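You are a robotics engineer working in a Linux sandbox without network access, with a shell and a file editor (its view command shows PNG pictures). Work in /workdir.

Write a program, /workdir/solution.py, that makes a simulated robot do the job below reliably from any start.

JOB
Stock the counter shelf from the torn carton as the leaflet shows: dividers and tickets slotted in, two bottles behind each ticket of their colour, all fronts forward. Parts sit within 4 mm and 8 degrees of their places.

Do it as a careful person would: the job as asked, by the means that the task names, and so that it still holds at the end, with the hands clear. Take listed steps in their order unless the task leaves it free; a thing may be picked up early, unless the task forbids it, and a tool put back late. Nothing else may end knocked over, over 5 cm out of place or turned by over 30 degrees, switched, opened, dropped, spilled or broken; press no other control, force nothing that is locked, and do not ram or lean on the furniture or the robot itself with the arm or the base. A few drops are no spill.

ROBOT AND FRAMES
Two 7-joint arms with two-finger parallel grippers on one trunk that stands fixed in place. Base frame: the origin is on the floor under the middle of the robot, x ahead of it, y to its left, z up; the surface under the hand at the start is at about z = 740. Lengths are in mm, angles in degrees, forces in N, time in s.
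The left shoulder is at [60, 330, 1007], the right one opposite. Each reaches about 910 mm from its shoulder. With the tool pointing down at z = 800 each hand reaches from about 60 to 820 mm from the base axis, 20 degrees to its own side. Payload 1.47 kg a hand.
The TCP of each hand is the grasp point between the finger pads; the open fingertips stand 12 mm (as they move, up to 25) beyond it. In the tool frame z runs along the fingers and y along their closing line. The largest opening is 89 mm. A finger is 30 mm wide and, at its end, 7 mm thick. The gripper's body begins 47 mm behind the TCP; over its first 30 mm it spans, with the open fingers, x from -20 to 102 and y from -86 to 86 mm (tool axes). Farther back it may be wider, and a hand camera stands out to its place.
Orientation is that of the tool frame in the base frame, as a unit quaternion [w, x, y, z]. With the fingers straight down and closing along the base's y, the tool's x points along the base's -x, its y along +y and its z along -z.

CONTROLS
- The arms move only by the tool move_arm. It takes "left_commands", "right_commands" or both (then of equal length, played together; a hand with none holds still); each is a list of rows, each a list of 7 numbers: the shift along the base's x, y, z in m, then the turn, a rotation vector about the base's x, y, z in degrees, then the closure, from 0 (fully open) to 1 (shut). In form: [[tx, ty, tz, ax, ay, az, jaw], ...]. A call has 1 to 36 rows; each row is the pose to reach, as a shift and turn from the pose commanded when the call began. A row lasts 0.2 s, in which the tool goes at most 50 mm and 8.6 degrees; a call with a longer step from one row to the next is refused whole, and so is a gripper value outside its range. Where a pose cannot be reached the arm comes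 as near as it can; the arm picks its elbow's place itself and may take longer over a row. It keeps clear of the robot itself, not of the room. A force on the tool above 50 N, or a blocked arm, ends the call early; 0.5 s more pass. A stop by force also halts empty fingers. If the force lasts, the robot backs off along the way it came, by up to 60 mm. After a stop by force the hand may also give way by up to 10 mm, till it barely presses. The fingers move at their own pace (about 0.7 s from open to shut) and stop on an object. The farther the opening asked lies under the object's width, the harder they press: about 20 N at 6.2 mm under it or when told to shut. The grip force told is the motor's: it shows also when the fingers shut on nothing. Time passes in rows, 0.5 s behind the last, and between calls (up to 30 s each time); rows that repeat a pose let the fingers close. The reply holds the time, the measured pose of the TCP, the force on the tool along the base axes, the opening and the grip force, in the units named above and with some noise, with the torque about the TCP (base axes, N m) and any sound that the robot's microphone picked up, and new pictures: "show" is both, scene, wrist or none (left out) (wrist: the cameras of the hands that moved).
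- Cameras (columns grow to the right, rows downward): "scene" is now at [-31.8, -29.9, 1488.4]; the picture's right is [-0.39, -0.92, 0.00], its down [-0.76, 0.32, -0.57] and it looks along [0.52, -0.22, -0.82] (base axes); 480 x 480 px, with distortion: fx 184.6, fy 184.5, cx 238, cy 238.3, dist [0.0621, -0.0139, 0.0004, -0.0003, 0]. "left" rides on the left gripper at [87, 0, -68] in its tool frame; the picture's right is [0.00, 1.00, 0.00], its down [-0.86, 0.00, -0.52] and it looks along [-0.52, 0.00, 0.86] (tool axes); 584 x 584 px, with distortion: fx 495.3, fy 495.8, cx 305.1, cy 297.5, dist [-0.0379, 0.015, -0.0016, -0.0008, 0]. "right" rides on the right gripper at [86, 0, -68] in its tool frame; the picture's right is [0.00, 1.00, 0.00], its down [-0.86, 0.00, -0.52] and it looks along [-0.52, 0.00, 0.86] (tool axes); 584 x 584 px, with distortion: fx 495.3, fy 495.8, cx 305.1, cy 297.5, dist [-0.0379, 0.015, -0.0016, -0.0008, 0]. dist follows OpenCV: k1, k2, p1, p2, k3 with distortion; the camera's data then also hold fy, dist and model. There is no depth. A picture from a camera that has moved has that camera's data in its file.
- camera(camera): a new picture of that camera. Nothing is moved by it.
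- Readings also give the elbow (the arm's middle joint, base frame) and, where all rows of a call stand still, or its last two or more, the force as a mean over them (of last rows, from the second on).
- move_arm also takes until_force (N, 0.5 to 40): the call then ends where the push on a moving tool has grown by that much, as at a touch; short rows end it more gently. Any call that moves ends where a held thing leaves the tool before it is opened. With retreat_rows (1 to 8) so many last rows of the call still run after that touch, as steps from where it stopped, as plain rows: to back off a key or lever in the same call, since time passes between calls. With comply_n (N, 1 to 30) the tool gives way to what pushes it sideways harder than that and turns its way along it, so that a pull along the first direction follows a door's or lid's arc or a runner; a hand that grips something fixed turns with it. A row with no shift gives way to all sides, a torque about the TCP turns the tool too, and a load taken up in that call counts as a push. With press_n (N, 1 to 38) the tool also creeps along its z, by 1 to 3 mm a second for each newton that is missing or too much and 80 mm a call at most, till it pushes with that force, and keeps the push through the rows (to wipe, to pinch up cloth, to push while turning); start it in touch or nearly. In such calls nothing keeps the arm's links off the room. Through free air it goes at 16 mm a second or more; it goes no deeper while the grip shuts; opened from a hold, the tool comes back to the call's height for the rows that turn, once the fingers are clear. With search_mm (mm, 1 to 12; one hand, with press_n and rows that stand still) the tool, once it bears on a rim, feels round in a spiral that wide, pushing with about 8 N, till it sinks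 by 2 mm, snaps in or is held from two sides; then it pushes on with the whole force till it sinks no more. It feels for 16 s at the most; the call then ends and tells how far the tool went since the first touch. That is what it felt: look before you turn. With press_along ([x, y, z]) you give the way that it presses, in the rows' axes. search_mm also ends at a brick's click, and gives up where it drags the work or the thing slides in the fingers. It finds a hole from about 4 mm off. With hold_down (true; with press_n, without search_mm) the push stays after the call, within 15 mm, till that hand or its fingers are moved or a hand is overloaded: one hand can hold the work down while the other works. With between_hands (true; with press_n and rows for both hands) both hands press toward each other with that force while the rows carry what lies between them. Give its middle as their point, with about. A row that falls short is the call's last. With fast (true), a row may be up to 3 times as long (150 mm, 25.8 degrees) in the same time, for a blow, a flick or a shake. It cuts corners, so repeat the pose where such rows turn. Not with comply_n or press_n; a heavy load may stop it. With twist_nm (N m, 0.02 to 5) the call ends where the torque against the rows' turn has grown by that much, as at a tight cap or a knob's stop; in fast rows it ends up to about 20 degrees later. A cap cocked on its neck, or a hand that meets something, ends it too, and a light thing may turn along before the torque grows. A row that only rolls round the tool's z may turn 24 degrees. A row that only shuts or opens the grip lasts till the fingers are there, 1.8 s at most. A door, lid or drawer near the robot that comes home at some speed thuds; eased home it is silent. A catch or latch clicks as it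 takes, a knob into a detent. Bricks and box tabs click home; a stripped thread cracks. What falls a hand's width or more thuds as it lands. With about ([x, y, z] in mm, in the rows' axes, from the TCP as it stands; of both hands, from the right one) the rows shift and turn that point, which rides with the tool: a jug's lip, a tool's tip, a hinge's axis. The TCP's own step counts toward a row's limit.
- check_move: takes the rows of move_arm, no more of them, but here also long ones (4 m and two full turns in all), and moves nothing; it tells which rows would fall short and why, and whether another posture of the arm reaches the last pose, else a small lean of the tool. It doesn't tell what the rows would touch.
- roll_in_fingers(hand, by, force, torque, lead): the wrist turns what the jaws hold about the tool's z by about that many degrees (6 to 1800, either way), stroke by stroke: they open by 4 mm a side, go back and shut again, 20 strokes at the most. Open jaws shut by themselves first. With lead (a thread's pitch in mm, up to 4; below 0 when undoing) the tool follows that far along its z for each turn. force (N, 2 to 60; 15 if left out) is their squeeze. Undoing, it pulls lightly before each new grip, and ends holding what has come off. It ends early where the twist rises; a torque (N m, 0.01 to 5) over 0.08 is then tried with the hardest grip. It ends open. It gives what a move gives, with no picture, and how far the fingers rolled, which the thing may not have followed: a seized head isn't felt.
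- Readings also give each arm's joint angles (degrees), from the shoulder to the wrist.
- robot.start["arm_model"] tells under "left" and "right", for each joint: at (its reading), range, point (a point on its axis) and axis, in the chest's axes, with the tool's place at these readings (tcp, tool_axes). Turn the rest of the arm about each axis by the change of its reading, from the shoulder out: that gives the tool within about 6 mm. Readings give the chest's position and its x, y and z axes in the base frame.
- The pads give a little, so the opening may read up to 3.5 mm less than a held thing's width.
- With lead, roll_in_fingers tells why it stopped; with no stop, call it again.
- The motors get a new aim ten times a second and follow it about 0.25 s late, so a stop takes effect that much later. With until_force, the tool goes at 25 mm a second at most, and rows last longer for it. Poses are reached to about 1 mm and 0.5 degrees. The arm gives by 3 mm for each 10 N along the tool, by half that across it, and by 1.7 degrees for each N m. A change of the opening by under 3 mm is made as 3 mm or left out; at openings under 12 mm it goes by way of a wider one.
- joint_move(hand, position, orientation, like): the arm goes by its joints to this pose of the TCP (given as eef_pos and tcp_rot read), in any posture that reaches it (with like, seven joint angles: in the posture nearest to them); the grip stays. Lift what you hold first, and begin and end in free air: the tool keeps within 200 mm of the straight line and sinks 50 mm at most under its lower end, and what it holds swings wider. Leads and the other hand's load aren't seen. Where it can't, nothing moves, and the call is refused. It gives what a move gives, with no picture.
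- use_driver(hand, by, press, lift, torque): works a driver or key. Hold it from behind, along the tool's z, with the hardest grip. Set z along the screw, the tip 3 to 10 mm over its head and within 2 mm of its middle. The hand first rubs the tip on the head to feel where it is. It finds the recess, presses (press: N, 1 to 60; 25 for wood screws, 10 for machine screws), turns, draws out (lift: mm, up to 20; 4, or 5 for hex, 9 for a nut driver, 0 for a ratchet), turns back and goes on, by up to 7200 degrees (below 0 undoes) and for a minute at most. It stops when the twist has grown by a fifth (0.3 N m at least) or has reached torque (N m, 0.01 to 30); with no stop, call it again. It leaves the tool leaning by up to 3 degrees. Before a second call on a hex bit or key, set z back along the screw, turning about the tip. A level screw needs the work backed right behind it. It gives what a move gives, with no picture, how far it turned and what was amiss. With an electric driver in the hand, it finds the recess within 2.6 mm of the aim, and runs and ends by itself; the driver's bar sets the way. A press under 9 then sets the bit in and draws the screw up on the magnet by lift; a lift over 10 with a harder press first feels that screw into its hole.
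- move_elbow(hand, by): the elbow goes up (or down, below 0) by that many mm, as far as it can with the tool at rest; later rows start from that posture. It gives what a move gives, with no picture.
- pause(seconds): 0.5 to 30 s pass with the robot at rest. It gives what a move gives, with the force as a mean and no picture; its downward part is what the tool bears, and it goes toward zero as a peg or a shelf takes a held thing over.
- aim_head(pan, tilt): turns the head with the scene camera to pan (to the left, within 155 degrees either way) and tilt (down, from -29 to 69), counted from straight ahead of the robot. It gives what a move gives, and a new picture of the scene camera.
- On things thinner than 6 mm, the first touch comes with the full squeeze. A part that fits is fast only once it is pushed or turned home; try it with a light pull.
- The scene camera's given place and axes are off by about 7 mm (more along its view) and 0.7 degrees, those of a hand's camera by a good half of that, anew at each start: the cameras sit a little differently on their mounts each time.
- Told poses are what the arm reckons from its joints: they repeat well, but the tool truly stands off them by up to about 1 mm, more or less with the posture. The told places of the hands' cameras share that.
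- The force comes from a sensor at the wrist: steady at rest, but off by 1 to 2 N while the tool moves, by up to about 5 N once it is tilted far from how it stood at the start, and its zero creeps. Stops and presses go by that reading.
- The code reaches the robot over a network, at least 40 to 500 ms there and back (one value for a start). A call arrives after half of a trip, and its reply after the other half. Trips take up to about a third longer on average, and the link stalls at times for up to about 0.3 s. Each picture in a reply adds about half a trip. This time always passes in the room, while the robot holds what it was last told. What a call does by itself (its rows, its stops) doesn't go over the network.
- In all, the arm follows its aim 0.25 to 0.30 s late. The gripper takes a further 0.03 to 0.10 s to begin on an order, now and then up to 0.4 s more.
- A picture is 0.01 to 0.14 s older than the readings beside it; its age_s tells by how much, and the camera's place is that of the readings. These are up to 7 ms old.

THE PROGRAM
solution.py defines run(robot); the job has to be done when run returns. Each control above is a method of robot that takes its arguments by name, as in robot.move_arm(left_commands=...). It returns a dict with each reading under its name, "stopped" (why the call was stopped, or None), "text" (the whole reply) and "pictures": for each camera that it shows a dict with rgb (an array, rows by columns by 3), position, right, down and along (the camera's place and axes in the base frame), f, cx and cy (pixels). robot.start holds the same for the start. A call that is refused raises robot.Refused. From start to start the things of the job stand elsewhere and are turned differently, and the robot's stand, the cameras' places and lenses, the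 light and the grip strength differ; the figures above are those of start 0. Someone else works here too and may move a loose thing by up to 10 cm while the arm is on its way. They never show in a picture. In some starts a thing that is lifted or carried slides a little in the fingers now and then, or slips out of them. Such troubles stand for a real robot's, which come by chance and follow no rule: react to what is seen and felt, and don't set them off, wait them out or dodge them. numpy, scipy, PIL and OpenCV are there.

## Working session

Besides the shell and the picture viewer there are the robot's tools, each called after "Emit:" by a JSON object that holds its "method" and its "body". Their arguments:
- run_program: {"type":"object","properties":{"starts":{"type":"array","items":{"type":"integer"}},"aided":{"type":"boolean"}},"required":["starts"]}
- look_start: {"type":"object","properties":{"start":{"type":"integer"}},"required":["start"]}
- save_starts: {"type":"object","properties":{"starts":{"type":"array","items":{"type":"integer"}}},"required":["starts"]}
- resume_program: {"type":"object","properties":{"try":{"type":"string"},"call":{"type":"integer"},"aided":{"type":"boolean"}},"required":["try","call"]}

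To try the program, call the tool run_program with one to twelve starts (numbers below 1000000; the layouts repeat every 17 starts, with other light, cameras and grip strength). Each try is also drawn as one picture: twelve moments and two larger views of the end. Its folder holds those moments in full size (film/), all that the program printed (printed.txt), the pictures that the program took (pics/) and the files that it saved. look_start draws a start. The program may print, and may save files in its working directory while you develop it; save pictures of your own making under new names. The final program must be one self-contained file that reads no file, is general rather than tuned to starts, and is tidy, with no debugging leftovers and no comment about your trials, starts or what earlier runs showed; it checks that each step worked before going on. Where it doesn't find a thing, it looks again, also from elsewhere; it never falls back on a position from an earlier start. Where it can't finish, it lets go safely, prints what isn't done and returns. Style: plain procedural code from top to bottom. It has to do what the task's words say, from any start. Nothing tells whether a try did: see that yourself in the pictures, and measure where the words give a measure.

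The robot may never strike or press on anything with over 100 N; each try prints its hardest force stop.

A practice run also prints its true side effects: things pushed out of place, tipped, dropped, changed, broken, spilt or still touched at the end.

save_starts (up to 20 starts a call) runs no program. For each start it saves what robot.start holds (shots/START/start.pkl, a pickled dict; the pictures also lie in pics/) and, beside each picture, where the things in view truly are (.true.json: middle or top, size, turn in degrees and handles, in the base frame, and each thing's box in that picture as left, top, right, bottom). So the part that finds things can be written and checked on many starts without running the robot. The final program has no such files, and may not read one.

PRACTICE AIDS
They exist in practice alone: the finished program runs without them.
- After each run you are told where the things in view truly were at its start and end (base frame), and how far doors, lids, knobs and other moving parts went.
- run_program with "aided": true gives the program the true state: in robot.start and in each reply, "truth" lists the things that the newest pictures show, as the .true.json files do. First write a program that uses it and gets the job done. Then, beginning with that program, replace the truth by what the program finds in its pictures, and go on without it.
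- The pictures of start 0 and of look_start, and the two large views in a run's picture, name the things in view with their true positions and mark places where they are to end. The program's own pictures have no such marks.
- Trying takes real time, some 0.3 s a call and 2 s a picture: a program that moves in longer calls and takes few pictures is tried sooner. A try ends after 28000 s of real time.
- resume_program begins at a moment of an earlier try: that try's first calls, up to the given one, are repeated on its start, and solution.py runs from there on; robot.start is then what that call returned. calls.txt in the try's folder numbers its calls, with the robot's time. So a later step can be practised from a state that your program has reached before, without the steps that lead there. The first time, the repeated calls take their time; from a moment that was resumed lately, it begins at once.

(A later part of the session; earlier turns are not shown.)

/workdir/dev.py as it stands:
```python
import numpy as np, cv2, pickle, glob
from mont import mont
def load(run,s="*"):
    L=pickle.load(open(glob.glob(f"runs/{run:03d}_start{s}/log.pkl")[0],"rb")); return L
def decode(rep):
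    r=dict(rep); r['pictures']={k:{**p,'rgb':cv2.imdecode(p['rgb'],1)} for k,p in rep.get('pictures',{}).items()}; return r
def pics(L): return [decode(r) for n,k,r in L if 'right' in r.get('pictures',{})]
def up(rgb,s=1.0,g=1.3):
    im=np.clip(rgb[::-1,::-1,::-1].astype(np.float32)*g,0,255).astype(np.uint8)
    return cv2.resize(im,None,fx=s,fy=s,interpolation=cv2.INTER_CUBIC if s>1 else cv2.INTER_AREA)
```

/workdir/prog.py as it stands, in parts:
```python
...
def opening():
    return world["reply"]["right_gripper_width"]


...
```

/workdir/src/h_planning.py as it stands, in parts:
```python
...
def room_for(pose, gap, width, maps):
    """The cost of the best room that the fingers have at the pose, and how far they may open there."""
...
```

```bash
cd /workdir && cat src/h_planning.py src/i_handling.py src/y_run.py
```

```text
# ------------------------------------------------------------------ choosing a grip

HOVER = 80.0
TICKET_DROP = 7.0  # the fingers do not fit beside a ticket's slot, so it is let go this far above its seat
ROOM = ((6, 20, 0), (4, 14, 3), (2, 9, 7), (1, 7, 11))  # margin round the fingers, their opening beyond the part, cost
PADS = {  # closing axis, middle of the pads on the part, cost
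    "bottle": [(Y, (0, 0, z), cost) for z, cost in ((87, 0), (95, 1), (75, 3), (102, 5), (110, 11), (122, 18))]
    + [(X, (0, 0, z), cost) for z, cost in ((87, 25), (75, 25), (60, 27), (100, 29))],
    "divider": [(Y, (x, 0, z), abs(x) / 2 + (z - 30) / 2) for x in (0, -20, 20, -45, 45) for z in (30, 38, 46)],
    "ticket": [(Y, (x, 0, z), abs(x) / 2 + 2 * abs(z - 33)) for x in (0, -12, 12) for z in (31, 33, 35, 37, 40)],
}


def width_at(part, axis, height):
    mesh = part["shape"]["mesh"][1:-1]
    if axis[2]:
        return part["shape"]["height"]
    return 2 * np.interp(height + np.array([-12, 0, 12]), mesh[:, 0, 2], (mesh @ axis).max(1)).max()


def grips(part):
    """The ways to take the part from above, cheapest first.

    Each has the tool's pose on the part once it is held (grip) and before the fingers have
    turned it straight (entry), the part's width between the pads and the gap needed to get there.
    """
    found = []
    for axis, middle, cost in PADS[part["kind"]]:
        width = width_at(part, axis, middle[2])
        for twist in (0, -15, 15, -30, 30) if part["kind"] == "bottle" and axis[1] and tilt_of(part["pose"][:3, 2]) < 1 else (0,):
            for angle, flip in itertools.product(range(-180, 180, 5), (-1, 1)):
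                way = turn(axis, angle) @ (-Y if axis[2] else -Z)
                lean = tilt_of(-part["pose"][:3, :3] @ way)
                if lean < 66:
                    grip = frame(middle + way * (12 - fingertip(width)), np.c_[np.cross(flip * axis, way), flip * axis, way])
                    found.append(dict(cost=cost + abs(twist) + (lean / 12) ** 2, grip=grip, entry=standing(0, 0, 0, twist) @ grip,
                                      width=width, gap=width + abs(twist) * 0.75, exact=axis[1] and not twist))
    return sorted(found, key=lambda choice: choice["cost"])


def strain(pose, rise):
    """How awkward it is for the arm to be at the pose, to come to it along the fingers, and to rise from it."""
    if not (reachable(pose) and reachable(pose @ frame(-Z * HOVER)) and reachable(shifted(pose, Z * rise))):
        return np.inf
    return max(0, 280 - stretch(pose)) / 10 + max(0, abs(yaw_and_swing(pose)[0] - azimuth(pose[:3, 3]) + 168) - 110) / 8


def room_for(pose, gap, width, maps):
    """The cost of the best room that the fingers have at the pose, and how far they may open there."""
    for (_, extra, cost), heights in zip(ROOM, maps):
        opened = round(min(gap + extra, WIDE_OPEN))
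        if all(headroom(pose @ frame(-Z * back), hand_points(jaws), heights) > 0.8
               for back, jaws in ((0, opened), (0, round(width)), (HOVER / 2, opened), (HOVER, opened))):
            return cost, opened
    return np.inf, None


def plan_for(part, goals, exact, ignored=()):
    """The cheapest way to take the part to one of the goals (cost, pose), or None."""
    heights = relief(others(part, *ignored))
    maps = [widened(heights, margin) for margin, _, _ in ROOM]
    body, palm = grown(part["shape"]["boxes"], 3), skin_of(PALM_BOXES[:3], 10)
    drop = TICKET_DROP if exact and part["kind"] == "ticket" else 0
    best, least = None, np.inf
    for choice in grips(part):
        if choice["cost"] >= least:
            break
        source = part["pose"] @ choice["entry"]
        cost = choice["cost"] + strain(source, 30)
        if cost >= least or (exact and not choice["exact"]) or within(apply(choice["grip"], palm), body).any():
            continue
        tightness, opened = room_for(source, choice["gap"], choice["width"], maps)
        for goal_cost, goal in goals:
            target = shifted(goal @ choice["grip"], Z * drop)
            lean = tilt_of(-target[:3, 2])
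            total = cost + tightness + goal_cost + (lean / 12) ** 2
            if total < least and lean < (50 if exact else 66):
                total += strain(target, 90)
                if total < least:
                    crowding, released = room_for(target, choice["width"], choice["width"], maps)
                    if total + crowding < least:
                        least = total + crowding
                        best = dict(choice, cost=least, opened=opened, released=released, goal=goal, target=target)
    return best


def parking_goals(part):
    """Free spots on the table, away from shelf and rack, where a bottle can be set down and taken up again."""
    spots = lattice(np.arange(TABLE_FRONT + 95, 720, 20), np.arange(-800, 260, 20), [table_height()]).reshape(-1, 3)
    span = np.linalg.norm((spots - SHOULDER)[:, :2], axis=1)
    heights, fixtures = relief(others(part)), relief([world["shelf"], world["rack"]])
    costs = np.linalg.norm(spots - middle_of(part), axis=1) / 80 + np.maximum(0, 380 - span) / 20
    for margin, cost, relevant in ((45, np.inf, heights), (70, 6, heights), (90, 8, fixtures), (130, 3, fixtures)):
        costs[height_at(widened(relevant, margin), spots) > table_height() + 1] += cost
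    costs[(span > 650) | (apply(inverse(world["shelf"]["pose"]), spots)[:, 1] < WALLS[1] + 130)] = np.inf
    return [(costs[i] + abs(heading(yaw)[1]), standing(*spots[i], yaw)) for i in np.argsort(costs)[:25:5] for yaw in range(0, 360, 30)]


def socket_goals(part):
    """The free sockets of the rack, where a plate can be stood and taken up again."""
    taken = boxes_of([plate for plate in others(part) if plate["kind"] == part["kind"]])
    free = [pose for pose in socket_poses(part["kind"]) if not within(apply(pose, [Z * 20]), grown(taken, 10))[0]]
    return [(max(0, np.linalg.norm((pose[:3, 3] - SHOULDER)[:2]) - 660) / 5, pose @ standing(0, 0, 0, yaw)) for pose in free for yaw in (0, 180)]


def shelf_places():
    """What goes where, in the leaflet's order."""
    spots = [("divider", None, standing(0, y, SHELF_FLOOR, 0)) for y in DIVIDER_SLOTS[::-1]]
    spots += [("ticket", colour, standing(TICKET_SLOT[0], y, TICKET_SLOT[1], -90)) for colour, y in LANES.items()]
    spots += [("bottle", colour, standing(x, y, SHELF_FLOOR, -90)) for x in BOTTLE_ROWS for colour, y in LANES.items()]
    return [dict(kind=kind, colour=colour, pose=world["shelf"]["pose"] @ pose, tries=0) for kind, colour, pose in spots]


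def offset_from(part, place):
    """How far the part is from the place, in distance and angle. A divider may stand either way round."""
    middle = frame(Z * part["shape"]["height"] / 2)
    turns = (0, 180) if part["kind"] == "divider" else (0,)
    return min((difference(part["pose"] @ standing(0, 0, 0, yaw) @ middle, place["pose"] @ middle) for yaw in turns), key=lambda pair: pair[1])


def goals_at(place, part):
    """Where to set the part down for this place.

    A bottle may be set down short of its place, where the one behind it leaves the fingers more room, and be eased back later.
    """
    if place["kind"] == "divider":
        return [(0, place["pose"] @ standing(0, 0, 0, yaw)) for yaw in (0, 180)]
    if place["kind"] == "ticket":
        return [(0, place["pose"])]
    shorts = (0,) if is_near(part, place["pose"]) else (0, 4, 8, 11)
    return [(min(short, 4 + short / 4), place["pose"] @ frame(-Y * short)) for short in shorts]


def is_near(part, pose):
    distance, angle = difference(part["pose"], pose)
    return distance < 18 and angle < 30 and tilt_of(part["pose"][:3, 2]) < 1


# ------------------------------------------------------------------ handling

def withdraw(width):
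    """Open the fingers, draw them back and rise over everything."""
    move([], width, hold=3)
    back = world["commanded"] @ frame(-Z * HOVER)
    high = shifted(back, Z * max(0, table_height() + 225 - back[2, 3]))
    move([eased(pose, pose[:3, 3]) for pose in [back] + between(back, high)], step=27)


def take(part, plan):
    """Grip the part, after a last look from just over it. False if it is not held."""
    if travel(part["pose"] @ plan["entry"] @ frame(-Z * HOVER), plan["opened"]):
        return False
    view = snapshot()
    part["views"].append(view)
    refit(part, part["views"])
    print("HOVER", round(edge_support(part, [view]), 2), round(colour_support(part, [view]), 2) if part["colour"] else "")
    if likeness(part, [view]) < 0.45:
        return False
    entry = part["pose"] @ plan["entry"]
    if move([entry @ frame(-Z * HOVER), entry], step=5, until_force=5) is None:
        move([], 0, hold=3)
        if -5 < opening() - plan["width"] < 4 and opening() > 0.8:
            part["grip"] = plan["grip"]
            return True
    withdraw(plan["opened"])
    return False


def lower(part, target):
    """Carry the held part over the target and let it down until it stands. Returns None, or what went amiss."""
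    heights = widened(relief(others(part)), 8)
    rise = 32 - headroom(target, skin_of(placed(part["shape"]["boxes"], inverse(part["grip"])), 8), heights)
    clear_of_wall = -3 * world["shelf"]["pose"][:3, 0] * (part["kind"] == "divider")
    trouble = travel(shifted(target, Z * rise + clear_of_wall), load=part)
    if trouble:
        return trouble
    path = [shifted(target, Z * min(rise, 48) + aside) for aside in (clear_of_wall, 0)]
    trouble = move(path + [shifted(target, -Z * (0 if part["kind"] == "ticket" else 4))], step=3, until_force=4)
    early = measured_pose()[2, 3] - target[2, 3]
    print("DOWN", trouble, round(early, 1))
    if trouble == "touch" and early > (40 if part["kind"] == "bottle" else 2):
        trouble = move([], press_n=8, search_mm=7, press_along=[0, 0, -1])
        world["commanded"] = measured_pose()
        early = measured_pose()[2, 3] - target[2, 3]
        print("SEARCH", trouble, round(early, 1))
    return "lost" if trouble == "lost" else "caught" if early > 40 else None


def transfer(part, plan):
    """Move the part as planned. Returns "missed", "lost" or "set down"."""
    if not take(part, plan):
        return "missed"
    source, target = world["commanded"], plan["target"]
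    if part["kind"] == "bottle" and is_near(part, plan["goal"]):
        trouble = move([shifted(source, Z), shifted(target, Z), target], step=2, until_force=10)
    else:
        trouble = lower(part, target)
    if trouble in ("caught", "short", "touch"):
        trouble = lower(part, source)
        plan = dict(plan, goal=source @ inverse(plan["grip"]), released=plan["opened"])
    part["pose"] = (measured_pose() @ inverse(plan["grip"])) if trouble == "lost" else plan["goal"]
    part.update(views=[], moves=part["moves"] + 1)
    withdraw(plan["released"])
    return "lost" if trouble == "lost" else "set down"


# ------------------------------------------------------------------ the job

FAIR_COST = {"divider": 35, "ticket": 20, "bottle": 34}


def candidates(place):
    return [part for part in parts(place["kind"]) if part["colour"] == place["colour"] and part["pose"] is not None]


def sits_at(part, place):
    """Whether the part is in the place. The aim is well inside the tolerance, and nearer to it after each try."""
    distance, angle = offset_from(part, place)
    allowed = min(1.4 + 0.4 * place["tries"], 3.2) if part["kind"] == "bottle" else 3.2
    return part["faced"] and distance < allowed and angle < 1.8 * allowed


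def is_filled(place):
    return any(sits_at(part, place) for part in candidates(place))


def is_loose(part):
    return not any(sits_at(part, place) for place in world["places"] if place["kind"] == part["kind"] and place["colour"] == part["colour"])


def take_stock():
    """Look over the whole table, drop what is no longer where it was, and search for all that is missing."""
    views = overview()
    for part in parts("divider", "ticket", "bottle"):
        if part["pose"] is not None and refit(part, showing(part, views)) < SURE and not inspect(part):
            part.update(pose=None, faced=False, views=[])
    find_bottles(views)


def blocker_of(part, goals, exact, plan):
    """A loose bottle without which the part would be much easier to move, or None."""
    ends = np.array([middle_of(part), goals[0][1][:3, 3]])[:, :2]
    loose = [bottle for bottle in parts("bottle") if bottle is not part and bottle["pose"] is not None and is_loose(bottle)]
    gaps = [np.linalg.norm(ends - middle_of(bottle)[:2], axis=1).min() for bottle in loose]
    near = [loose[i] for i in np.argsort(gaps) if gaps[i] < 220]
    for count in range(1, len(near) + 1):
        easier = plan_for(part, goals, exact, near[:count])
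        if easier and (plan is None or easier["cost"] < plan["cost"] - 12):
            return near[count - 1]
    return None


def advance(part, place=None, depth=0):
    """One move that brings the part to its place, or to where it can be gripped better, or a bottle out of its way."""
    if not part["views"] and not inspect(part):
        return "lost"
    if place and sits_at(part, place):
        return "set down"
    direct = [(goals_at(place, part), True, limit) for limit in (FAIR_COST[part["kind"]] + 15 * part["moves"], np.inf) if place and part["faced"]]
    aside = (parking_goals(part) if part["kind"] == "bottle" else socket_goals(part), False, np.inf)
    for goals, exact, limit in direct[:1] + [aside] + direct[1:]:
        plan = plan_for(part, goals, exact)
        blocker = blocker_of(part, goals, exact, plan) if depth < 2 and (plan is None or plan["cost"] > 12) else None
        if blocker:
            part["views"] = []
            return advance(blocker, None, depth + 1)
        if plan and plan["cost"] < limit:
            print("PLAN", part["kind"], part["colour"], exact, round(plan["cost"], 1), plan["grip"][:3, 3].round(), "lean", round(tilt_of(-(part["pose"] @ plan["entry"])[:3, 2])), round(tilt_of(-(plan["goal"] @ plan["grip"])[:3, 2])), plan["opened"], plan["released"], plan["goal"][:3, 3].round())
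            outcome = transfer(part, plan)
            if outcome != "lost" and not inspect(part):
                outcome = "lost"
            print("RESULT", outcome, part["faced"], np.round(offset_from(part, place), 1) if place else "")
            return outcome
    print("NOPLAN", part["kind"], part["colour"])
    return "missed"


def review():
    """Look at the stocked shelf from all round and measure each part anew."""
    shelf = world["shelf"]["pose"]
    views = look_from([viewpoint(apply(shelf, (-20, y, 80)), yaw, 40, 380) for y, yaw in ((-60, -30), (60, -20), (0, -90), (0, -170), (0, -260))])
    for part in parts("divider", "ticket", "bottle"):
        if part["pose"] is None:
            continue
        score = refit(part, showing(part, views))
        print("REVIEW", part["kind"], part["colour"], round(score, 2), np.round(min(offset_from(part, p) for p in world["places"]), 1))


def run(robot):
    world.update(robot=robot, reply=robot.start, jaw=0.0, mount=np.eye(4), casts=[])
    world.update({kind: new_thing(kind, None) for kind in MARKS}, commanded=measured_pose())
    world["things"] = [world[kind] for kind in MARKS] + [new_thing(kind, None) for kind in ["divider"] * 3 + ["ticket"] * 4]
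    world["things"] += [new_thing("bottle", None, colour) for colour in LANES for _ in range(2)]
    stow_left_arm()
    views = find_fixtures()
    close_views = calibrate() if views else None
    if not close_views:
        print("Nothing is done: the shelf, the rack, the carton or the leaflet was not found.")
        return
    read_tickets(close_views)
    find_bottles(views + close_views)
    world["places"] = shelf_places()
    while True:
        place = next((place for place in world["places"] if not is_filled(place)), None)
        if place is None or place["tries"] >= 6:
            break
        place["tries"] += 1
        loose = [part for part in candidates(place) if is_loose(part)]
        if not loose or advance(min(loose, key=lambda part: offset_from(part, place)[0]), place) == "lost":
            take_stock()
    review()
    for place in world["places"]:
        if not is_filled(place):
            print("Not done:", place["colour"] or "a", place["kind"], "is not in its place.")
```

```bash
cd /workdir && cat mk.py dev_head.py sh.sh off.py && python3 mk.py && ls runs
```

```text
import sys,glob
src=''.join(open(f).read() for f in sorted(glob.glob('src/[a-y]_*.py')))
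open('prog.py','w').write(src)
extra=''.join(open(f).read() for f in sys.argv[1:] if f!='final')
open('solution.py','w').write(src.rstrip()+'\n' if 'final' in sys.argv else src+extra+open('dev_head.py').read())

# ---- development wrapper
import pickle as _pk, time as _tm, traceback as _tb
_LOG = []
class _Rec:
    def __init__(s, r):
        s._r = r; s.start = r.start; s.Refused = r.Refused; s._keep('start', {}, r.start)
    def _keep(s, name, kw, rep):
        d = dict(rep)
        d['pictures'] = {k: {**p, 'rgb': cv2.imencode('.png', p['rgb'])[1]} for k, p in rep.get('pictures', {}).items()}
        d['state'] = ([(t['kind'], t['colour'], t['pose'], t['faced']) for t in world.get('things', [])], world.get('mount'), world.get('commanded'))
        _LOG.append((name, kw, d))
    def __getattr__(s, name):
        def f(**kw):
            try: rep = getattr(s._r, name)(**kw)
            except s.Refused as e:
                _LOG.append((name, kw, {'refused': str(e)})); print('  REFUSED', name, e); raise
            s._keep(name, kw, rep)
            if 'right_eef_pos' in rep:
                ex = [l[:230].replace('the force on the tool changed by as much as was asked', 'TOUCH').split('; the commanded pose now')[0] for l in rep['text'].split('\n') if not l.startswith(('left_', 'right_', 'chest', 'head', 'time_s', 'right joints', 'stops so far'))]
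                print(f"  #{len(_LOG)-1} t{rep['time_s']} {name[:5]} {rep['right_eef_pos']} w{rep['right_gripper_width']} F{rep['right_wrist_force']} j{np.round(rep['right_joint angles']).astype(int).tolist()}", 'PIC' if rep.get('pictures') else '', ex or '')
            elif name == 'check_move' and 'short' in rep['text']: print('  check', rep['text'][:200])
            return rep
        return f
_run = run
def run(robot):
    t = _tm.process_time()
    try: _run(_Rec(robot))
    except Exception: print('CRASH', _tb.format_exc())
    _pk.dump(_LOG, open('log.pkl', 'wb')); print('CPU', round(_tm.process_time() - t)); print('\n' * 3000)
#!/bin/bash
# summary of a try
grep -v '^$' $1/printed.txt | grep -vE "^  #[0-9]+ .*\] +(PIC )?$|left joints|TOUCH" | sed -e 's/ j\[[^]]*\]//' -e 's/np.float64//g' -e 's/  */ /g' -e 's/\. / /g' -e 's/\.\]/]/g' -e 's/None //' -e 's/set down //' | cut -c1-${2:-200} | awk '/^(HOVER|DOWN|SEARCH|RESULT)/{printf " | %s",$0; next} /^REVIEW/{if(!r)printf "\nREVIEW"; r=1; $1="";printf " |%s",$0; next} {r=0; printf "\n%s",$0} END{print ""}' | sed -e 's/HOVER/H/' -e 's/RESULT/R/' -e 's/DOWN/D/g' -e 's/^PLAN //'
from dev import *
import importlib, prog, time
from prog import *
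def views_of(L,idx=None):
    world.update(mount=np.eye(4),casts=[],things=[]); V=[]
    for i,(n,k,r) in enumerate(L):
        if 'right_eef_pos' in r: world['reply']=r
        if 'right' in r.get('pictures',{}) and (idx is None or i in idx):
            r=decode(r); v=view_from(r['pictures']['right']); v['i']=i; v['truth']=r.get('truth',[]); V.append(v)
    return V
def truth_of(L): return list({tuple(t['centre']):t for n,k,r in L for t in r.get('truth',[])}.values())
def fixtures_true(T):
    d=max([t['centre'] for t in T if 'divider' in t['name']],key=lambda c:c[1]); rack=np.array([d[0],d[1]-100,740.]); return rack+[-20,-300,0],rack
def xyz(P): return np.round(np.r_[P[:3,3],bearing(P[:3,0])],1).tolist()
PAL=np.zeros((256,3),np.uint8); PAL[1:10]=[(0,0,0),(255,0,255),(255,255,0),(0,0,255),(0,200,0),(0,255,255),(110,60,0),(255,160,60),(200,200,200)]; PAL[0]=(120,120,120); PAL[255]=(90,0,0)
def draw(v,things,s=1.0,g=150):
    im=up(v['rgb']*g,s,1)
    for t in things:
        p,n,o=find_edges(t,v,3)
        for u,k in zip((583.5-project(v,p))*s-.5,o): cv2.circle(im,tuple(np.round(u).astype(int).tolist()),0 if s<1.5 else 1,(0,255,0) if abs(k)<1.5 else (0,0,255),-1)
    return im
def setup(V,survey,close):
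    for k in MARKS: world[k]=new_thing(k,locate(k,survey)[1])
    world['things']=[world[k] for k in MARKS]
    plates=[new_thing(k,p) for k in ('ticket','divider') for p in socket_poses(k)]; world['things']+=plates
    for st in (((4,14),(4,8)),((3,4),(3,0),(2,0),(2,0))):
        fit([world['shelf'],world['rack']],close,st,calibrate=True)
        for p,q in zip(plates,socket_poses('ticket')+socket_poses('divider')): p['pose']=q
def restore(run,s):
    """world as after calibration; returns L, views, survey views"""
    L=load(run,s); V=views_of(L)
    world.update({k:new_thing(k,None) for k in MARKS})
    world['things']=[world[k] for k in MARKS]+[new_thing(k,None) for k in ['divider']*3+['ticket']*4]+[new_thing('bottle',None,c) for c in LANES for _ in range(2)]
    for k in MARKS: world[k]['pose']=locate(k,V[:15])[1]
    for st in (((4,14),(4,8)),((3,4),(3,0),(2,0),(2,0)),()):
        for p,q in zip(parts('divider')+parts('ticket'),socket_poses('divider')+socket_poses('ticket')): p['pose']=q
        fit([world['shelf'],world['rack']],V[15:22],st,calibrate=True)
    read_tickets(V[15:22])
    return L,V
def crop(v,p,r=70,s=1.0,cue=False,g=150):
    u=np.round(583-project(v,np.array(p,float))).astype(int)
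    im=PAL[v['cues']][::-1,::-1,::-1] if cue else up(v['rgb']*g,1,1)
    im=cv2.copyMakeBorder(np.ascontiguousarray(im),*[400]*4,cv2.BORDER_CONSTANT)
    u=np.clip(u+400,r,1384-r); return cv2.resize(im[u[1]-r:u[1]+r,u[0]-r:u[0]+r],None,fx=s,fy=s,interpolation=cv2.INTER_CUBIC)
def state_at(L,i):
    T,m,c=L[i][2]['state']; world['things']=[dict(new_thing(k,p,col),faced=f) for k,col,p,f in T]
    for t in world['things'][:4]: world[t['kind']]=t
    world.update(mount=m,commanded=c); world['reply']=[r for n,k,r in L[:i+1] if 'right_eef_pos' in r][-1]
    if world['shelf']['pose'] is not None: world['places']=shelf_places()
002_start1
003_start0
004_start2
005_start0
005_start14
005_start8
006_start7
007_start1
007_start2
007_start3
007_start7
008_start2
008_start3
008_start4
008_start5
009_start12
009_start16
009_start2
009_start6
009_start7
009_start9
010_start7
011_start0
011_start11
011_start15
011_start16
011_start4
011_start9
012_start7
013_start7
013_start9
014_start7
```

Emit:
{"method": "run_program", "body": {"starts": [9], "aided": true}}

```text
start 9: the program ran to its end; ended at 1254 s after 435 calls; force stops 0; side effects: none; picture: runs/015_start9/film.png
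truly, at the start (base frame, mm): shelf divider middle [635.0, 150.0, 777.0], turned -90.0 degrees; shelf divider middle [635.0, 108.0, 777.0], turned -90.0 degrees; shelf divider middle [635.0, 66.0, 777.0], turned -90.0 degrees; shelf ticket middle [610.0, -22.0, 769.0], turned -90.0 degrees; travel shampoo middle [566.0, -779.0, 807.0], turned -114.0 degrees; travel shampoo middle [667.0, -675.0, 812.0], turned -61.0 degrees; shelf ticket middle [710.0, -22.0, 769.0], turned -90.0 degrees; travel shampoo middle [746.0, -273.0, 807.0], turned 30.0 degrees; travel shampoo middle [520.0, -405.0, 807.0], turned 144.0 degrees; shelf ticket middle [560.0, -22.0, 769.0], turned -90.0 degrees; travel shampoo middle [789.0, -512.0, 807.0], turned 109.0 degrees; travel shampoo middle [889.0, -594.0, 807.0], turned -160.0 degrees; shelf ticket middle [660.0, -22.0, 769.0], turned -90.0 degrees; travel shampoo middle [711.0, -506.0, 812.0], turned -92.0 degrees; travel shampoo middle [418.0, -526.0, 807.0], turned -112.0 degrees
truly, at the end (base frame, mm): shelf divider middle [615.0, -320.0, 799.0], turned -90.0 degrees; shelf divider middle [616.0, -249.0, 799.0], turned -90.0 degrees; shelf divider middle [615.0, -179.0, 799.0], turned -90.0 degrees; shelf ticket middle [539.0, -145.0, 781.0], turned -90.0 degrees; travel shampoo middle [593.0, -145.0, 837.0], turned -91.0 degrees; travel shampoo middle [638.0, -144.0, 837.0], turned -90.0 degrees; shelf ticket middle [539.0, -215.0, 781.0], turned -90.0 degrees; travel shampoo middle [637.0, -215.0, 837.0], turned -89.0 degrees; travel shampoo middle [593.0, -215.0, 837.0], turned -89.0 degrees; shelf ticket middle [539.0, -285.0, 781.0], turned -90.0 degrees; travel shampoo middle [639.0, -286.0, 837.0], turned -91.0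 degrees; travel shampoo middle [889.0, -595.0, 807.0], turned -162.0 degrees; shelf ticket middle [540.0, -355.0, 782.0], turned -90.0 degrees; travel shampoo middle [638.0, -355.0, 837.0], turned -90.0 degrees; travel shampoo middle [418.0, -526.0, 807.0], turned -112.0 degrees; torn carton middle [651.0, -574.0, 782.0], turned -90.0 degrees
```

```bash
cd /workdir && ./sh.sh runs/015_start9
```

```text
divider True 0.0 [ 0 0 43] lean 0 0 24 24 [ 616 -179 770] | H 0.92  | D touch -1.3 | R True [0.8 0.1]
divider True 1.4 [-2 0 43] lean 10 10 24 24 [ 616 -249 770] | H 0.91  | D touch -0.6 | R True [0.7 0.1]
divider True 3.1 [-3 0 42] lean 15 15 24 24 [ 616 -319 770] | H 0.92  | D touch -0.6 | R True [0.9 0.6]
ticket pink True 0.0 [ 0 0 46] lean 1 0 24 24 [ 539 -144 759] | H 0.82 0.67 | D -0.0 | R True [0.8 1 ]
ticket yellow True 5.5 [ 2 0 48] lean 10 10 24 24 [ 539 -214 759] | H 0.85 0.62 | D -0.1 | R True [0.4 0.9]
ticket blue True 0.0 [ 0 0 46] lean 1 0 24 24 [ 539 -284 759] | H 0.82 0.67 | D -0.4 | R True [0.8 1.3]
ticket black False 0.0 [ 0 0 46] lean 1 0 24 24 [561 -22 748] | H 0.78 0.33 | D touch -0.7 | R True [333.7 1.2]
ticket black True 0.0 [ 0 0 46] lean 1 0 24 24 [ 540 -354 759] | H 0.83 0.33 | D 0.7 | R True [1.6 1.7]
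bottle pink True 1.6 [-1 0 99] lean 5 5 51 51 [ 638 -144 770] | H 0.76 0.63 | D touch -0.1 | R True [1.4 1.4]
bottle yellow True 0.4 [ 0 0 100] lean 0 0 51 51 [ 638 -214 770] | H 0.72 0.82 | D touch 0.3 | R True [2.4 2.5]
bottle yellow True 0.0 [ 0 0 100] lean 0 0 51 51 [ 638 -214 770] | H 0.63 0.85 | R True [0.5 0.2]
bottle blue False 24.2 [ 5 0 121] lean 25 25 50 50 [ 460 -640 740] | H 0.61 0.9 | D touch -0.4 | R True [399 91.5]
bottle blue True 0.0 [ 0 0 100] lean 0 0 51 51 [ 638 -284 770] | H 0.68 0.66 | D touch 0.3 | R True [1.5 1.2]
bottle black True 0.0 [ 0 0 100] lean 0 0 51 51 [ 639 -354 770] | H 0.66 0.76 | D touch 0.0 | R True [0.8 0.9]
bottle pink True 14.8 [ 0 0 108] lean 0 0 51 40 [ 582 -144 770] | H 0.75 0.94 | D touch 0.0 | R True [9.6 0.2]
bottle pink True 32.0 [ 0 0 135] lean 0 0 41 34 [ 593 -144 770] | H 0.78 0.89 | R True [0.6 0.9]
bottle yellow True 18.8 [ 0 0 115] lean 0 0 50 39 [ 582 -214 770] | H 0.56 0.64 | D touch 0.2 | R True [9.5 2.1]
bottle yellow True 32.0 [ 0 0 135] lean 0 0 41 34 [ 593 -214 770] | H 0.85 0.86 | R True [0.3 1.5]
bottle blue False 62.5 [10 0 94] lean 55 55 62 51 [ 460 -640 740] | H 0.59 0.77 | R missed True [429.4 71.2]
bottle blue False 62.5 [10 0 94] lean 55 55 62 51 [ 460 -640 740] | H 0.62 0.77 | R missed True [429.7 71.7]
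bottle blue False 62.5 [10 0 94] lean 55 55 62 51 [ 460 -640 740] | H 0.59 0.78 | R missed True [429.9 72.4]
bottle blue False 60.2 [ 10 0 110] lean 50 50 62 50 [ 460 -640 740] | H 0.6 0.93 | R missed True [429.7 72.6]
bottle blue False 56.2 [ 10 0 103] lean 50 50 62 51 [ 460 -640 740] | H 0.63 0.91 | R missed True [430.1 73.3]
bottle blue False 56.2 [ 10 0 103] lean 50 50 62 51 [ 460 -640 740] | H 0.63 0.91 | R missed True [430.3 73.5]
REVIEW | divider 0.86 [0.6 0.3] | divider 0.93 [0.7 0.2] | divider 0.92 [0.4 0.2] | ticket blue 0.94 [0.8 0.2] | ticket pink 0.95 [0.4 0.2] | ticket black 0.84 [1.7 2 ] | ticket yellow 0.92 [0.3 0.2] | bottle pink 0.9 [1.2 2.7] | bottle pink 0.91 [0.1 1.2] | bottle yellow 0.92 [0.4 0.2] | bottle yellow 0.87 [0.3 1.8] | bottle blue 0.92 [351.7 71.9] | bottle blue 0.91 [1.3 1.8] | bottle black 0.86 [207.5 160.2] | bottle black 0.86 [1.4 0.9]
Not done: blue bottle is not in its place.
Not done: black bottle is not in its place.
CPU 53
```

View /workdir/runs/015_start9/film.png

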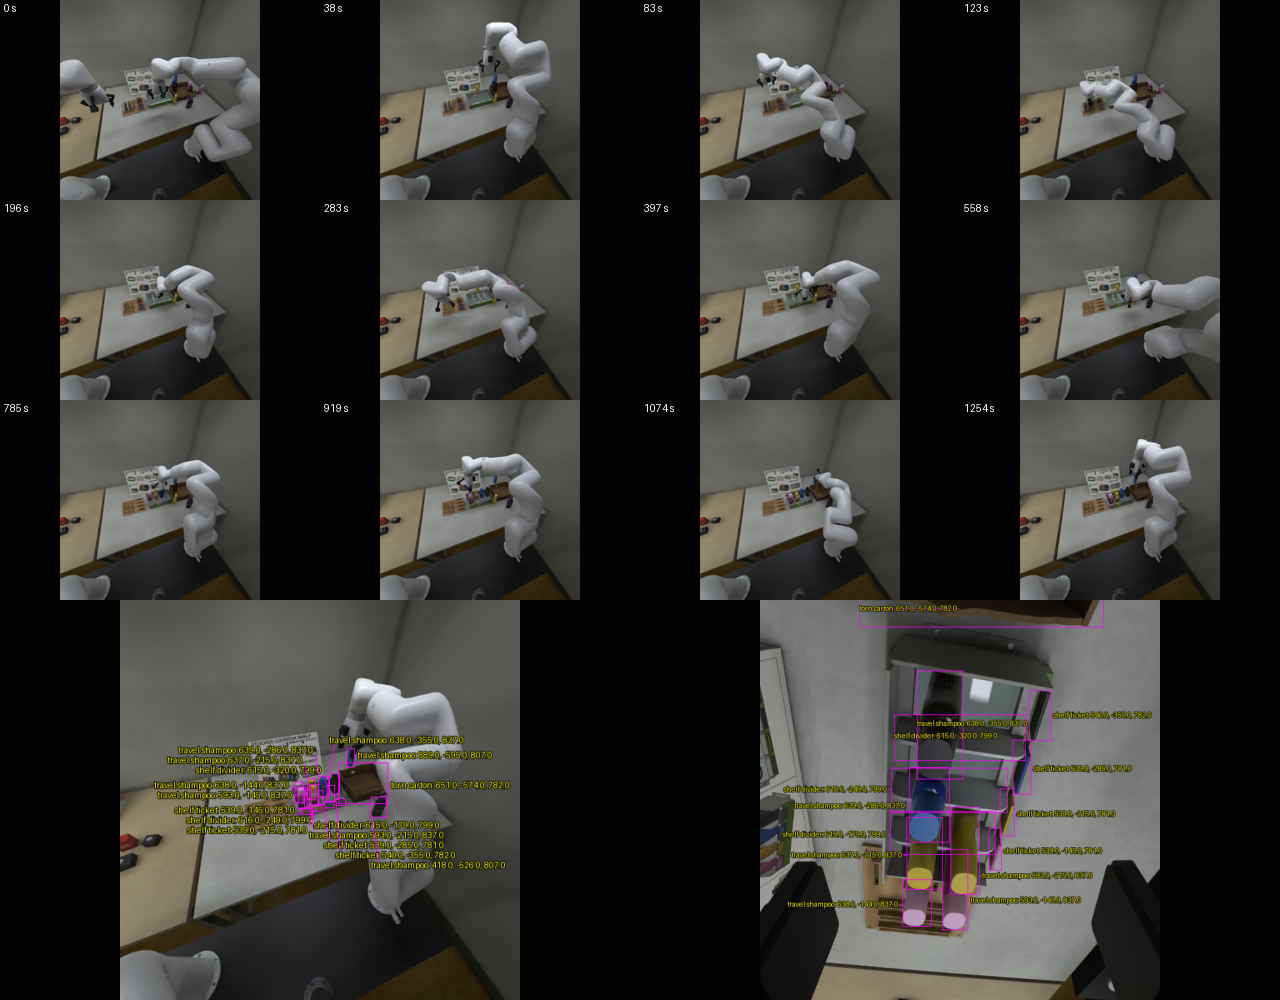

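```bash
cd /workdir && grep -v '^$' runs/015_start9/printed.txt | awk '/PLAN bottle blue False 62.5/{c++} c==1' | cut -c1-220 | head -20; grep -v '^$' runs/015_start9/printed.txt | awk '/PLAN bottle blue False 56.2/{c++} c==1' | cut -c1-220 | head -12
```

```text
PLAN bottle blue False 62.5 [10.  0. 94.] lean 55 55 62 51 [ 460. -640.  740.]
  #364 t1035.0 move_ [813.2, -598.7, 879.9] w62.1 F[3.8, 1.3, 0.7] j[-43, 55, 34, 78, 38, 5, -74]  
HOVER 0.59 0.77
  #366 t1039.5 move_ [878.7, -594.5, 834.2] w62.1 F[3.9, 1.2, 0.8] j[-29, 73, 22, 48, 33, 15, -65]  
  #367 t1041.2 move_ [878.6, -594.5, 834.2] w35.2 F[3.8, 1.1, 0.7] j[-29, 73, 22, 48, 33, 15, -65]  
  #368 t1042.9 move_ [878.6, -594.4, 834.2] w61.4 F[3.9, 1.3, 0.7] j[-29, 73, 22, 48, 33, 15, -65]  
  #369 t1045.6 move_ [813.7, -600.3, 964.9] w61.4 F[3.9, 1.2, 0.8] j[-39, 46, 26, 78, 37, 14, -66]  
  #370 t1052.2 move_ [834.1, -456.3, 945.5] w88.3 F[1.9, 0.4, -0.8] j[-2, 55, -4, 48, -22, 57, -82]  
  #372 t1060.4 move_ [788.6, -674.5, 963.7] w88.3 F[2.5, 0.5, 0.6] j[-28, 56, -4, 46, 30, 52, 42]  
RESULT missed True [429.4  71.2]
PLAN bottle blue False 56.2 [ 10.   0. 103.] lean 50 50 62 51 [ 460. -640.  740.]
  #404 t1166.2 move_ [819.0, -597.5, 893.6] w62.1 F[3.5, 1.3, 0.6] j[-49, 58, 40, 77, -16, 10, -26]  
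HOVER 0.63 0.91
  #406 t1170.7 move_ [879.6, -595.2, 842.3] w62.1 F[3.4, 1.2, 0.5] j[-36, 77, 38, 46, -16, 19, -30]  
  #407 t1172.4 move_ [879.6, -595.2, 842.5] w35.2 F[3.3, 1.5, 0.7] j[-36, 77, 38, 46, -16, 19, -30]  
  #408 t1174.1 move_ [879.6, -595.2, 842.5] w61.4 F[3.4, 1.2, 0.6] j[-36, 77, 38, 46, -16, 19, -30]  
  #409 t1176.3 move_ [819.0, -598.1, 964.5] w61.4 F[3.6, 1.1, 0.4] j[-50, 52, 42, 75, -14, 17, -26]  
  #410 t1182.8 move_ [834.1, -457.9, 945.3] w88.3 F[1.9, 0.6, -0.9] j[-14, 57, 25, 46, -48, 63, -74]  
  #412 t1191.8 move_ [787.4, -675.0, 962.6] w88.3 F[2.5, 0.6, 0.6] j[-42, 56, 26, 50, -1, 47, 52]  
RESULT missed True [430.1  73.3]
```

```bash
cd /workdir && python3 - <<'E'
import re
p='src/i_handling.py'; s=open(p).read()
s=s.replace('''if -5 < opening() - plan["width"] < 4 and opening() > 0.8:''','''if max(0.8, plan["width"] - 5) < opening() < plan["gap"] + 4:''')
open(p,'w').write(s)
p='src/h_planning.py'; s=open(p).read()
s=s.replace('''room_for(target, choice["width"], choice["width"], maps)''','''room_for(target, choice["gap"], choice["width"], maps)''')
open(p,'w').write(s)
E
python3 mk.py
```

```text
(no output)
```

Emit:
{"method": "run_program", "body": {"starts": [9,7,0,4], "aided": true}}

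```text
start 9: the program ran to its end; ended at 1109 s after 388 calls; force stops 0; side effects: none; picture: runs/016_start9/film.png
truly, at the start (base frame, mm): shelf divider middle [635.0, 150.0, 777.0], turned -90.0 degrees; shelf divider middle [635.0, 108.0, 777.0], turned -90.0 degrees; shelf divider middle [635.0, 66.0, 777.0], turned -90.0 degrees; shelf ticket middle [610.0, -22.0, 769.0], turned -90.0 degrees; travel shampoo middle [566.0, -779.0, 807.0], turned -114.0 degrees; travel shampoo middle [667.0, -675.0, 812.0], turned -61.0 degrees; shelf ticket middle [710.0, -22.0, 769.0], turned -90.0 degrees; travel shampoo middle [746.0, -273.0, 807.0], turned 30.0 degrees; travel shampoo middle [520.0, -405.0, 807.0], turned 144.0 degrees; shelf ticket middle [560.0, -22.0, 769.0], turned -90.0 degrees; travel shampoo middle [789.0, -512.0, 807.0], turned 109.0 degrees; travel shampoo middle [889.0, -594.0, 807.0], turned -160.0 degrees; shelf ticket middle [660.0, -22.0, 769.0], turned -90.0 degrees; travel shampoo middle [711.0, -506.0, 812.0], turned -92.0 degrees; travel shampoo middle [418.0, -526.0, 807.0], turned -112.0 degrees
truly, at the end (base frame, mm): shelf divider middle [615.0, -319.0, 799.0], turned -90.0 degrees; shelf divider middle [615.0, -250.0, 799.0], turned -90.0 degrees; shelf divider middle [615.0, -179.0, 799.0], turned -90.0 degrees; shelf ticket middle [539.0, -144.0, 781.0], turned -90.0 degrees; travel shampoo middle [401.0, -139.0, 807.0], turned 179.0 degrees; travel shampoo middle [637.0, -144.0, 837.0], turned -90.0 degrees; shelf ticket middle [540.0, -214.0, 782.0], turned -90.0 degrees; travel shampoo middle [639.0, -214.0, 837.0], turned -89.0 degrees; travel shampoo middle [520.0, -405.0, 807.0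], turned 144.0 degrees; shelf ticket middle [539.0, -285.0, 781.0], turned -90.0 degrees; travel shampoo middle [639.0, -285.0, 837.0], turned -91.0 degrees; travel shampoo middle [889.0, -594.0, 807.0], turned -160.0 degrees; shelf ticket middle [539.0, -355.0, 781.0], turned -89.0 degrees; travel shampoo middle [639.0, -355.0, 837.0], turned -91.0 degrees; travel shampoo middle [418.0, -526.0, 807.0], turned -112.0 degrees; torn carton middle [651.0, -574.0, 782.0], turned -90.0 degrees

start 7: the program ran to its end; ended at 535 s after 190 calls; force stops 0; side effects: none; picture: runs/016_start7/film.png
truly, at the start (base frame, mm): shelf divider middle [635.0, 250.0, 777.0], turned -90.0 degrees; shelf divider middle [635.0, 208.0, 777.0], turned -90.0 degrees; shelf divider middle [635.0, 166.0, 777.0], turned -90.0 degrees; shelf ticket middle [610.0, 78.0, 769.0], turned -90.0 degrees; travel shampoo middle [847.0, -424.0, 807.0], turned -81.0 degrees; travel shampoo middle [620.0, -545.0, 812.0], turned -117.0 degrees; shelf ticket middle [710.0, 78.0, 769.0], turned -90.0 degrees; travel shampoo middle [730.0, -420.0, 812.0], turned 50.0 degrees; travel shampoo middle [802.0, -24.0, 807.0], turned -90.0 degrees; shelf ticket middle [560.0, 78.0, 769.0], turned -90.0 degrees; travel shampoo middle [426.0, -205.0, 807.0], turned 99.0 degrees; travel shampoo middle [508.0, -219.0, 807.0], turned -116.0 degrees; shelf ticket middle [660.0, 78.0, 769.0], turned -90.0 degrees; travel shampoo middle [714.0, -551.0, 812.0], turned 175.0 degrees; travel shampoo middle [728.0, -137.0, 807.0], turned 155.0 degrees
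truly, at the end (base frame, mm): shelf divider middle [615.0, -220.0, 799.0], turned -90.0 degrees; shelf divider middle [615.0, -150.0, 799.0], turned -90.0 degrees; shelf divider middle [616.0, -80.0, 799.0], turned -90.0 degrees; shelf ticket middle [539.0, -45.0, 781.0], turned -90.0 degrees; travel shampoo middle [847.0, -424.0, 807.0], turned -81.0 degrees; travel shampoo middle [620.0, -545.0, 812.0], turned -117.0 degrees; shelf ticket middle [710.0, 78.0, 769.0], turned -90.0 degrees; travel shampoo middle [730.0, -420.0, 812.0], turned 50.0 degrees; travel shampoo middle [802.0, -24.0, 807.0], turned -90.0 degrees; shelf ticket middle [560.0, 78.0, 769.0], turned -90.0 degrees; travel shampoo middle [426.0, -205.0, 807.0], turned 99.0 degrees; travel shampoo middle [401.0, -99.0, 807.0], turned 179.0 degrees; shelf ticket middle [660.0, 78.0, 769.0], turned -90.0 degrees; travel shampoo middle [714.0, -551.0, 812.0], turned 175.0 degrees; travel shampoo middle [728.0, -137.0, 807.0], turned 155.0 degrees; torn carton middle [650.0, -494.0, 782.0], turned -90.0 degrees

start 0: the program ran to its end; ended at 758 s after 270 calls; force stops 0; side effects: none; picture: runs/016_start0/film.png
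truly, at the start (base frame, mm): shelf divider middle [635.0, 100.0, 777.0], turned -90.0 degrees; shelf divider middle [635.0, 58.0, 777.0], turned -90.0 degrees; shelf divider middle [635.0, 16.0, 777.0], turned -90.0 degrees; shelf ticket middle [610.0, -72.0, 769.0], turned -90.0 degrees; travel shampoo middle [506.0, -285.0, 807.0], turned 62.0 degrees; travel shampoo middle [727.0, -694.0, 812.0], turned 70.0 degrees; shelf ticket middle [710.0, -72.0, 769.0], turned -90.0 degrees; travel shampoo middle [865.0, -655.0, 807.0], turned -164.0 degrees; travel shampoo middle [474.0, -391.0, 807.0], turned -68.0 degrees; shelf ticket middle [560.0, -72.0, 769.0], turned -90.0 degrees; travel shampoo middle [425.0, -643.0, 807.0], turned -69.0 degrees; travel shampoo middle [731.0, -535.0, 812.0], turned -154.0 degrees; shelf ticket middle [660.0, -72.0, 769.0], turned -90.0 degrees; travel shampoo middle [749.0, -258.0, 807.0], turned -73.0 degrees; travel shampoo middle [451.0, -485.0, 807.0], turned -135.0 degrees
truly, at the end (base frame, mm): shelf divider middle [615.0, -369.0, 799.0], turned -90.0 degrees; shelf divider middle [616.0, -299.0, 799.0], turned -90.0 degrees; shelf divider middle [616.0, -229.0, 799.0], turned -90.0 degrees; shelf ticket middle [539.0, -194.0, 781.0], turned -90.0 degrees; travel shampoo middle [400.0, -160.0, 807.0], turned -1.0 degrees; travel shampoo middle [727.0, -694.0, 812.0], turned 70.0 degrees; shelf ticket middle [539.0, -265.0, 781.0], turned -91.0 degrees; travel shampoo middle [865.0, -655.0, 807.0], turned -164.0 degrees; travel shampoo middle [401.0, -379.0, 807.0], turned 1.0 degrees; shelf ticket middle [539.0, -334.0, 781.0], turned -90.0 degrees; travel shampoo middle [425.0, -643.0, 807.0], turned -69.0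 degrees; travel shampoo middle [731.0, -535.0, 812.0], turned -154.0 degrees; shelf ticket middle [660.0, -72.0, 769.0], turned -90.0 degrees; travel shampoo middle [749.0, -258.0, 807.0], turned -73.0 degrees; travel shampoo middle [451.0, -485.0, 807.0], turned -135.0 degrees; torn carton middle [651.0, -624.0, 782.0], turned -90.0 degrees

start 4: the program ran to its end; ended at 720 s after 260 calls; force stops 0; side effects: none; picture: runs/016_start4/film.png
truly, at the start (base frame, mm): shelf divider middle [585.0, 200.0, 777.0], turned -90.0 degrees; shelf divider middle [585.0, 158.0, 777.0], turned -90.0 degrees; shelf divider middle [585.0, 116.0, 777.0], turned -90.0 degrees; shelf ticket middle [560.0, 28.0, 769.0], turned -90.0 degrees; travel shampoo middle [411.0, -323.0, 807.0], turned 106.0 degrees; travel shampoo middle [579.0, -476.0, 812.0], turned 91.0 degrees; shelf ticket middle [660.0, 28.0, 769.0], turned -90.0 degrees; travel shampoo middle [523.0, -550.0, 812.0], turned 71.0 degrees; travel shampoo middle [699.0, -212.0, 807.0], turned 85.0 degrees; shelf ticket middle [510.0, 28.0, 769.0], turned -90.0 degrees; travel shampoo middle [883.0, -465.0, 807.0], turned 66.0 degrees; travel shampoo middle [537.0, -740.0, 807.0], turned 11.0 degrees; shelf ticket middle [610.0, 28.0, 769.0], turned -90.0 degrees; travel shampoo middle [320.0, -242.0, 807.0], turned 174.0 degrees; travel shampoo middle [398.0, -167.0, 807.0], turned 70.0 degrees
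truly, at the end (base frame, mm): shelf divider middle [566.0, -270.0, 799.0], turned -90.0 degrees; shelf divider middle [565.0, -200.0, 799.0], turned -90.0 degrees; shelf divider middle [565.0, -130.0, 799.0], turned -90.0 degrees; shelf ticket middle [489.0, -95.0, 781.0], turned -90.0 degrees; travel shampoo middle [411.0, -323.0, 807.0], turned 106.0 degrees; travel shampoo middle [579.0, -476.0, 812.0], turned 91.0 degrees; shelf ticket middle [487.0, -164.0, 781.0], turned -90.0 degrees; travel shampoo middle [523.0, -550.0, 812.0], turned 71.0 degrees; travel shampoo middle [699.0, -212.0, 807.0], turned 85.0 degrees; shelf ticket middle [487.0, -235.0, 781.0], turned -90.0 degrees; travel shampoo middle [883.0, -465.0, 807.0], turned 66.0 degrees; travel shampoo middle [537.0, -740.0, 807.0], turned 11.0 degrees; shelf ticket middle [610.0, 28.0, 769.0], turned -90.0 degrees; travel shampoo middle [320.0, -242.0, 807.0], turned 174.0 degrees; travel shampoo middle [398.0, -167.0, 807.0], turned 70.0 degrees; torn carton middle [601.0, -524.0, 782.0], turned -90.0 degrees
```

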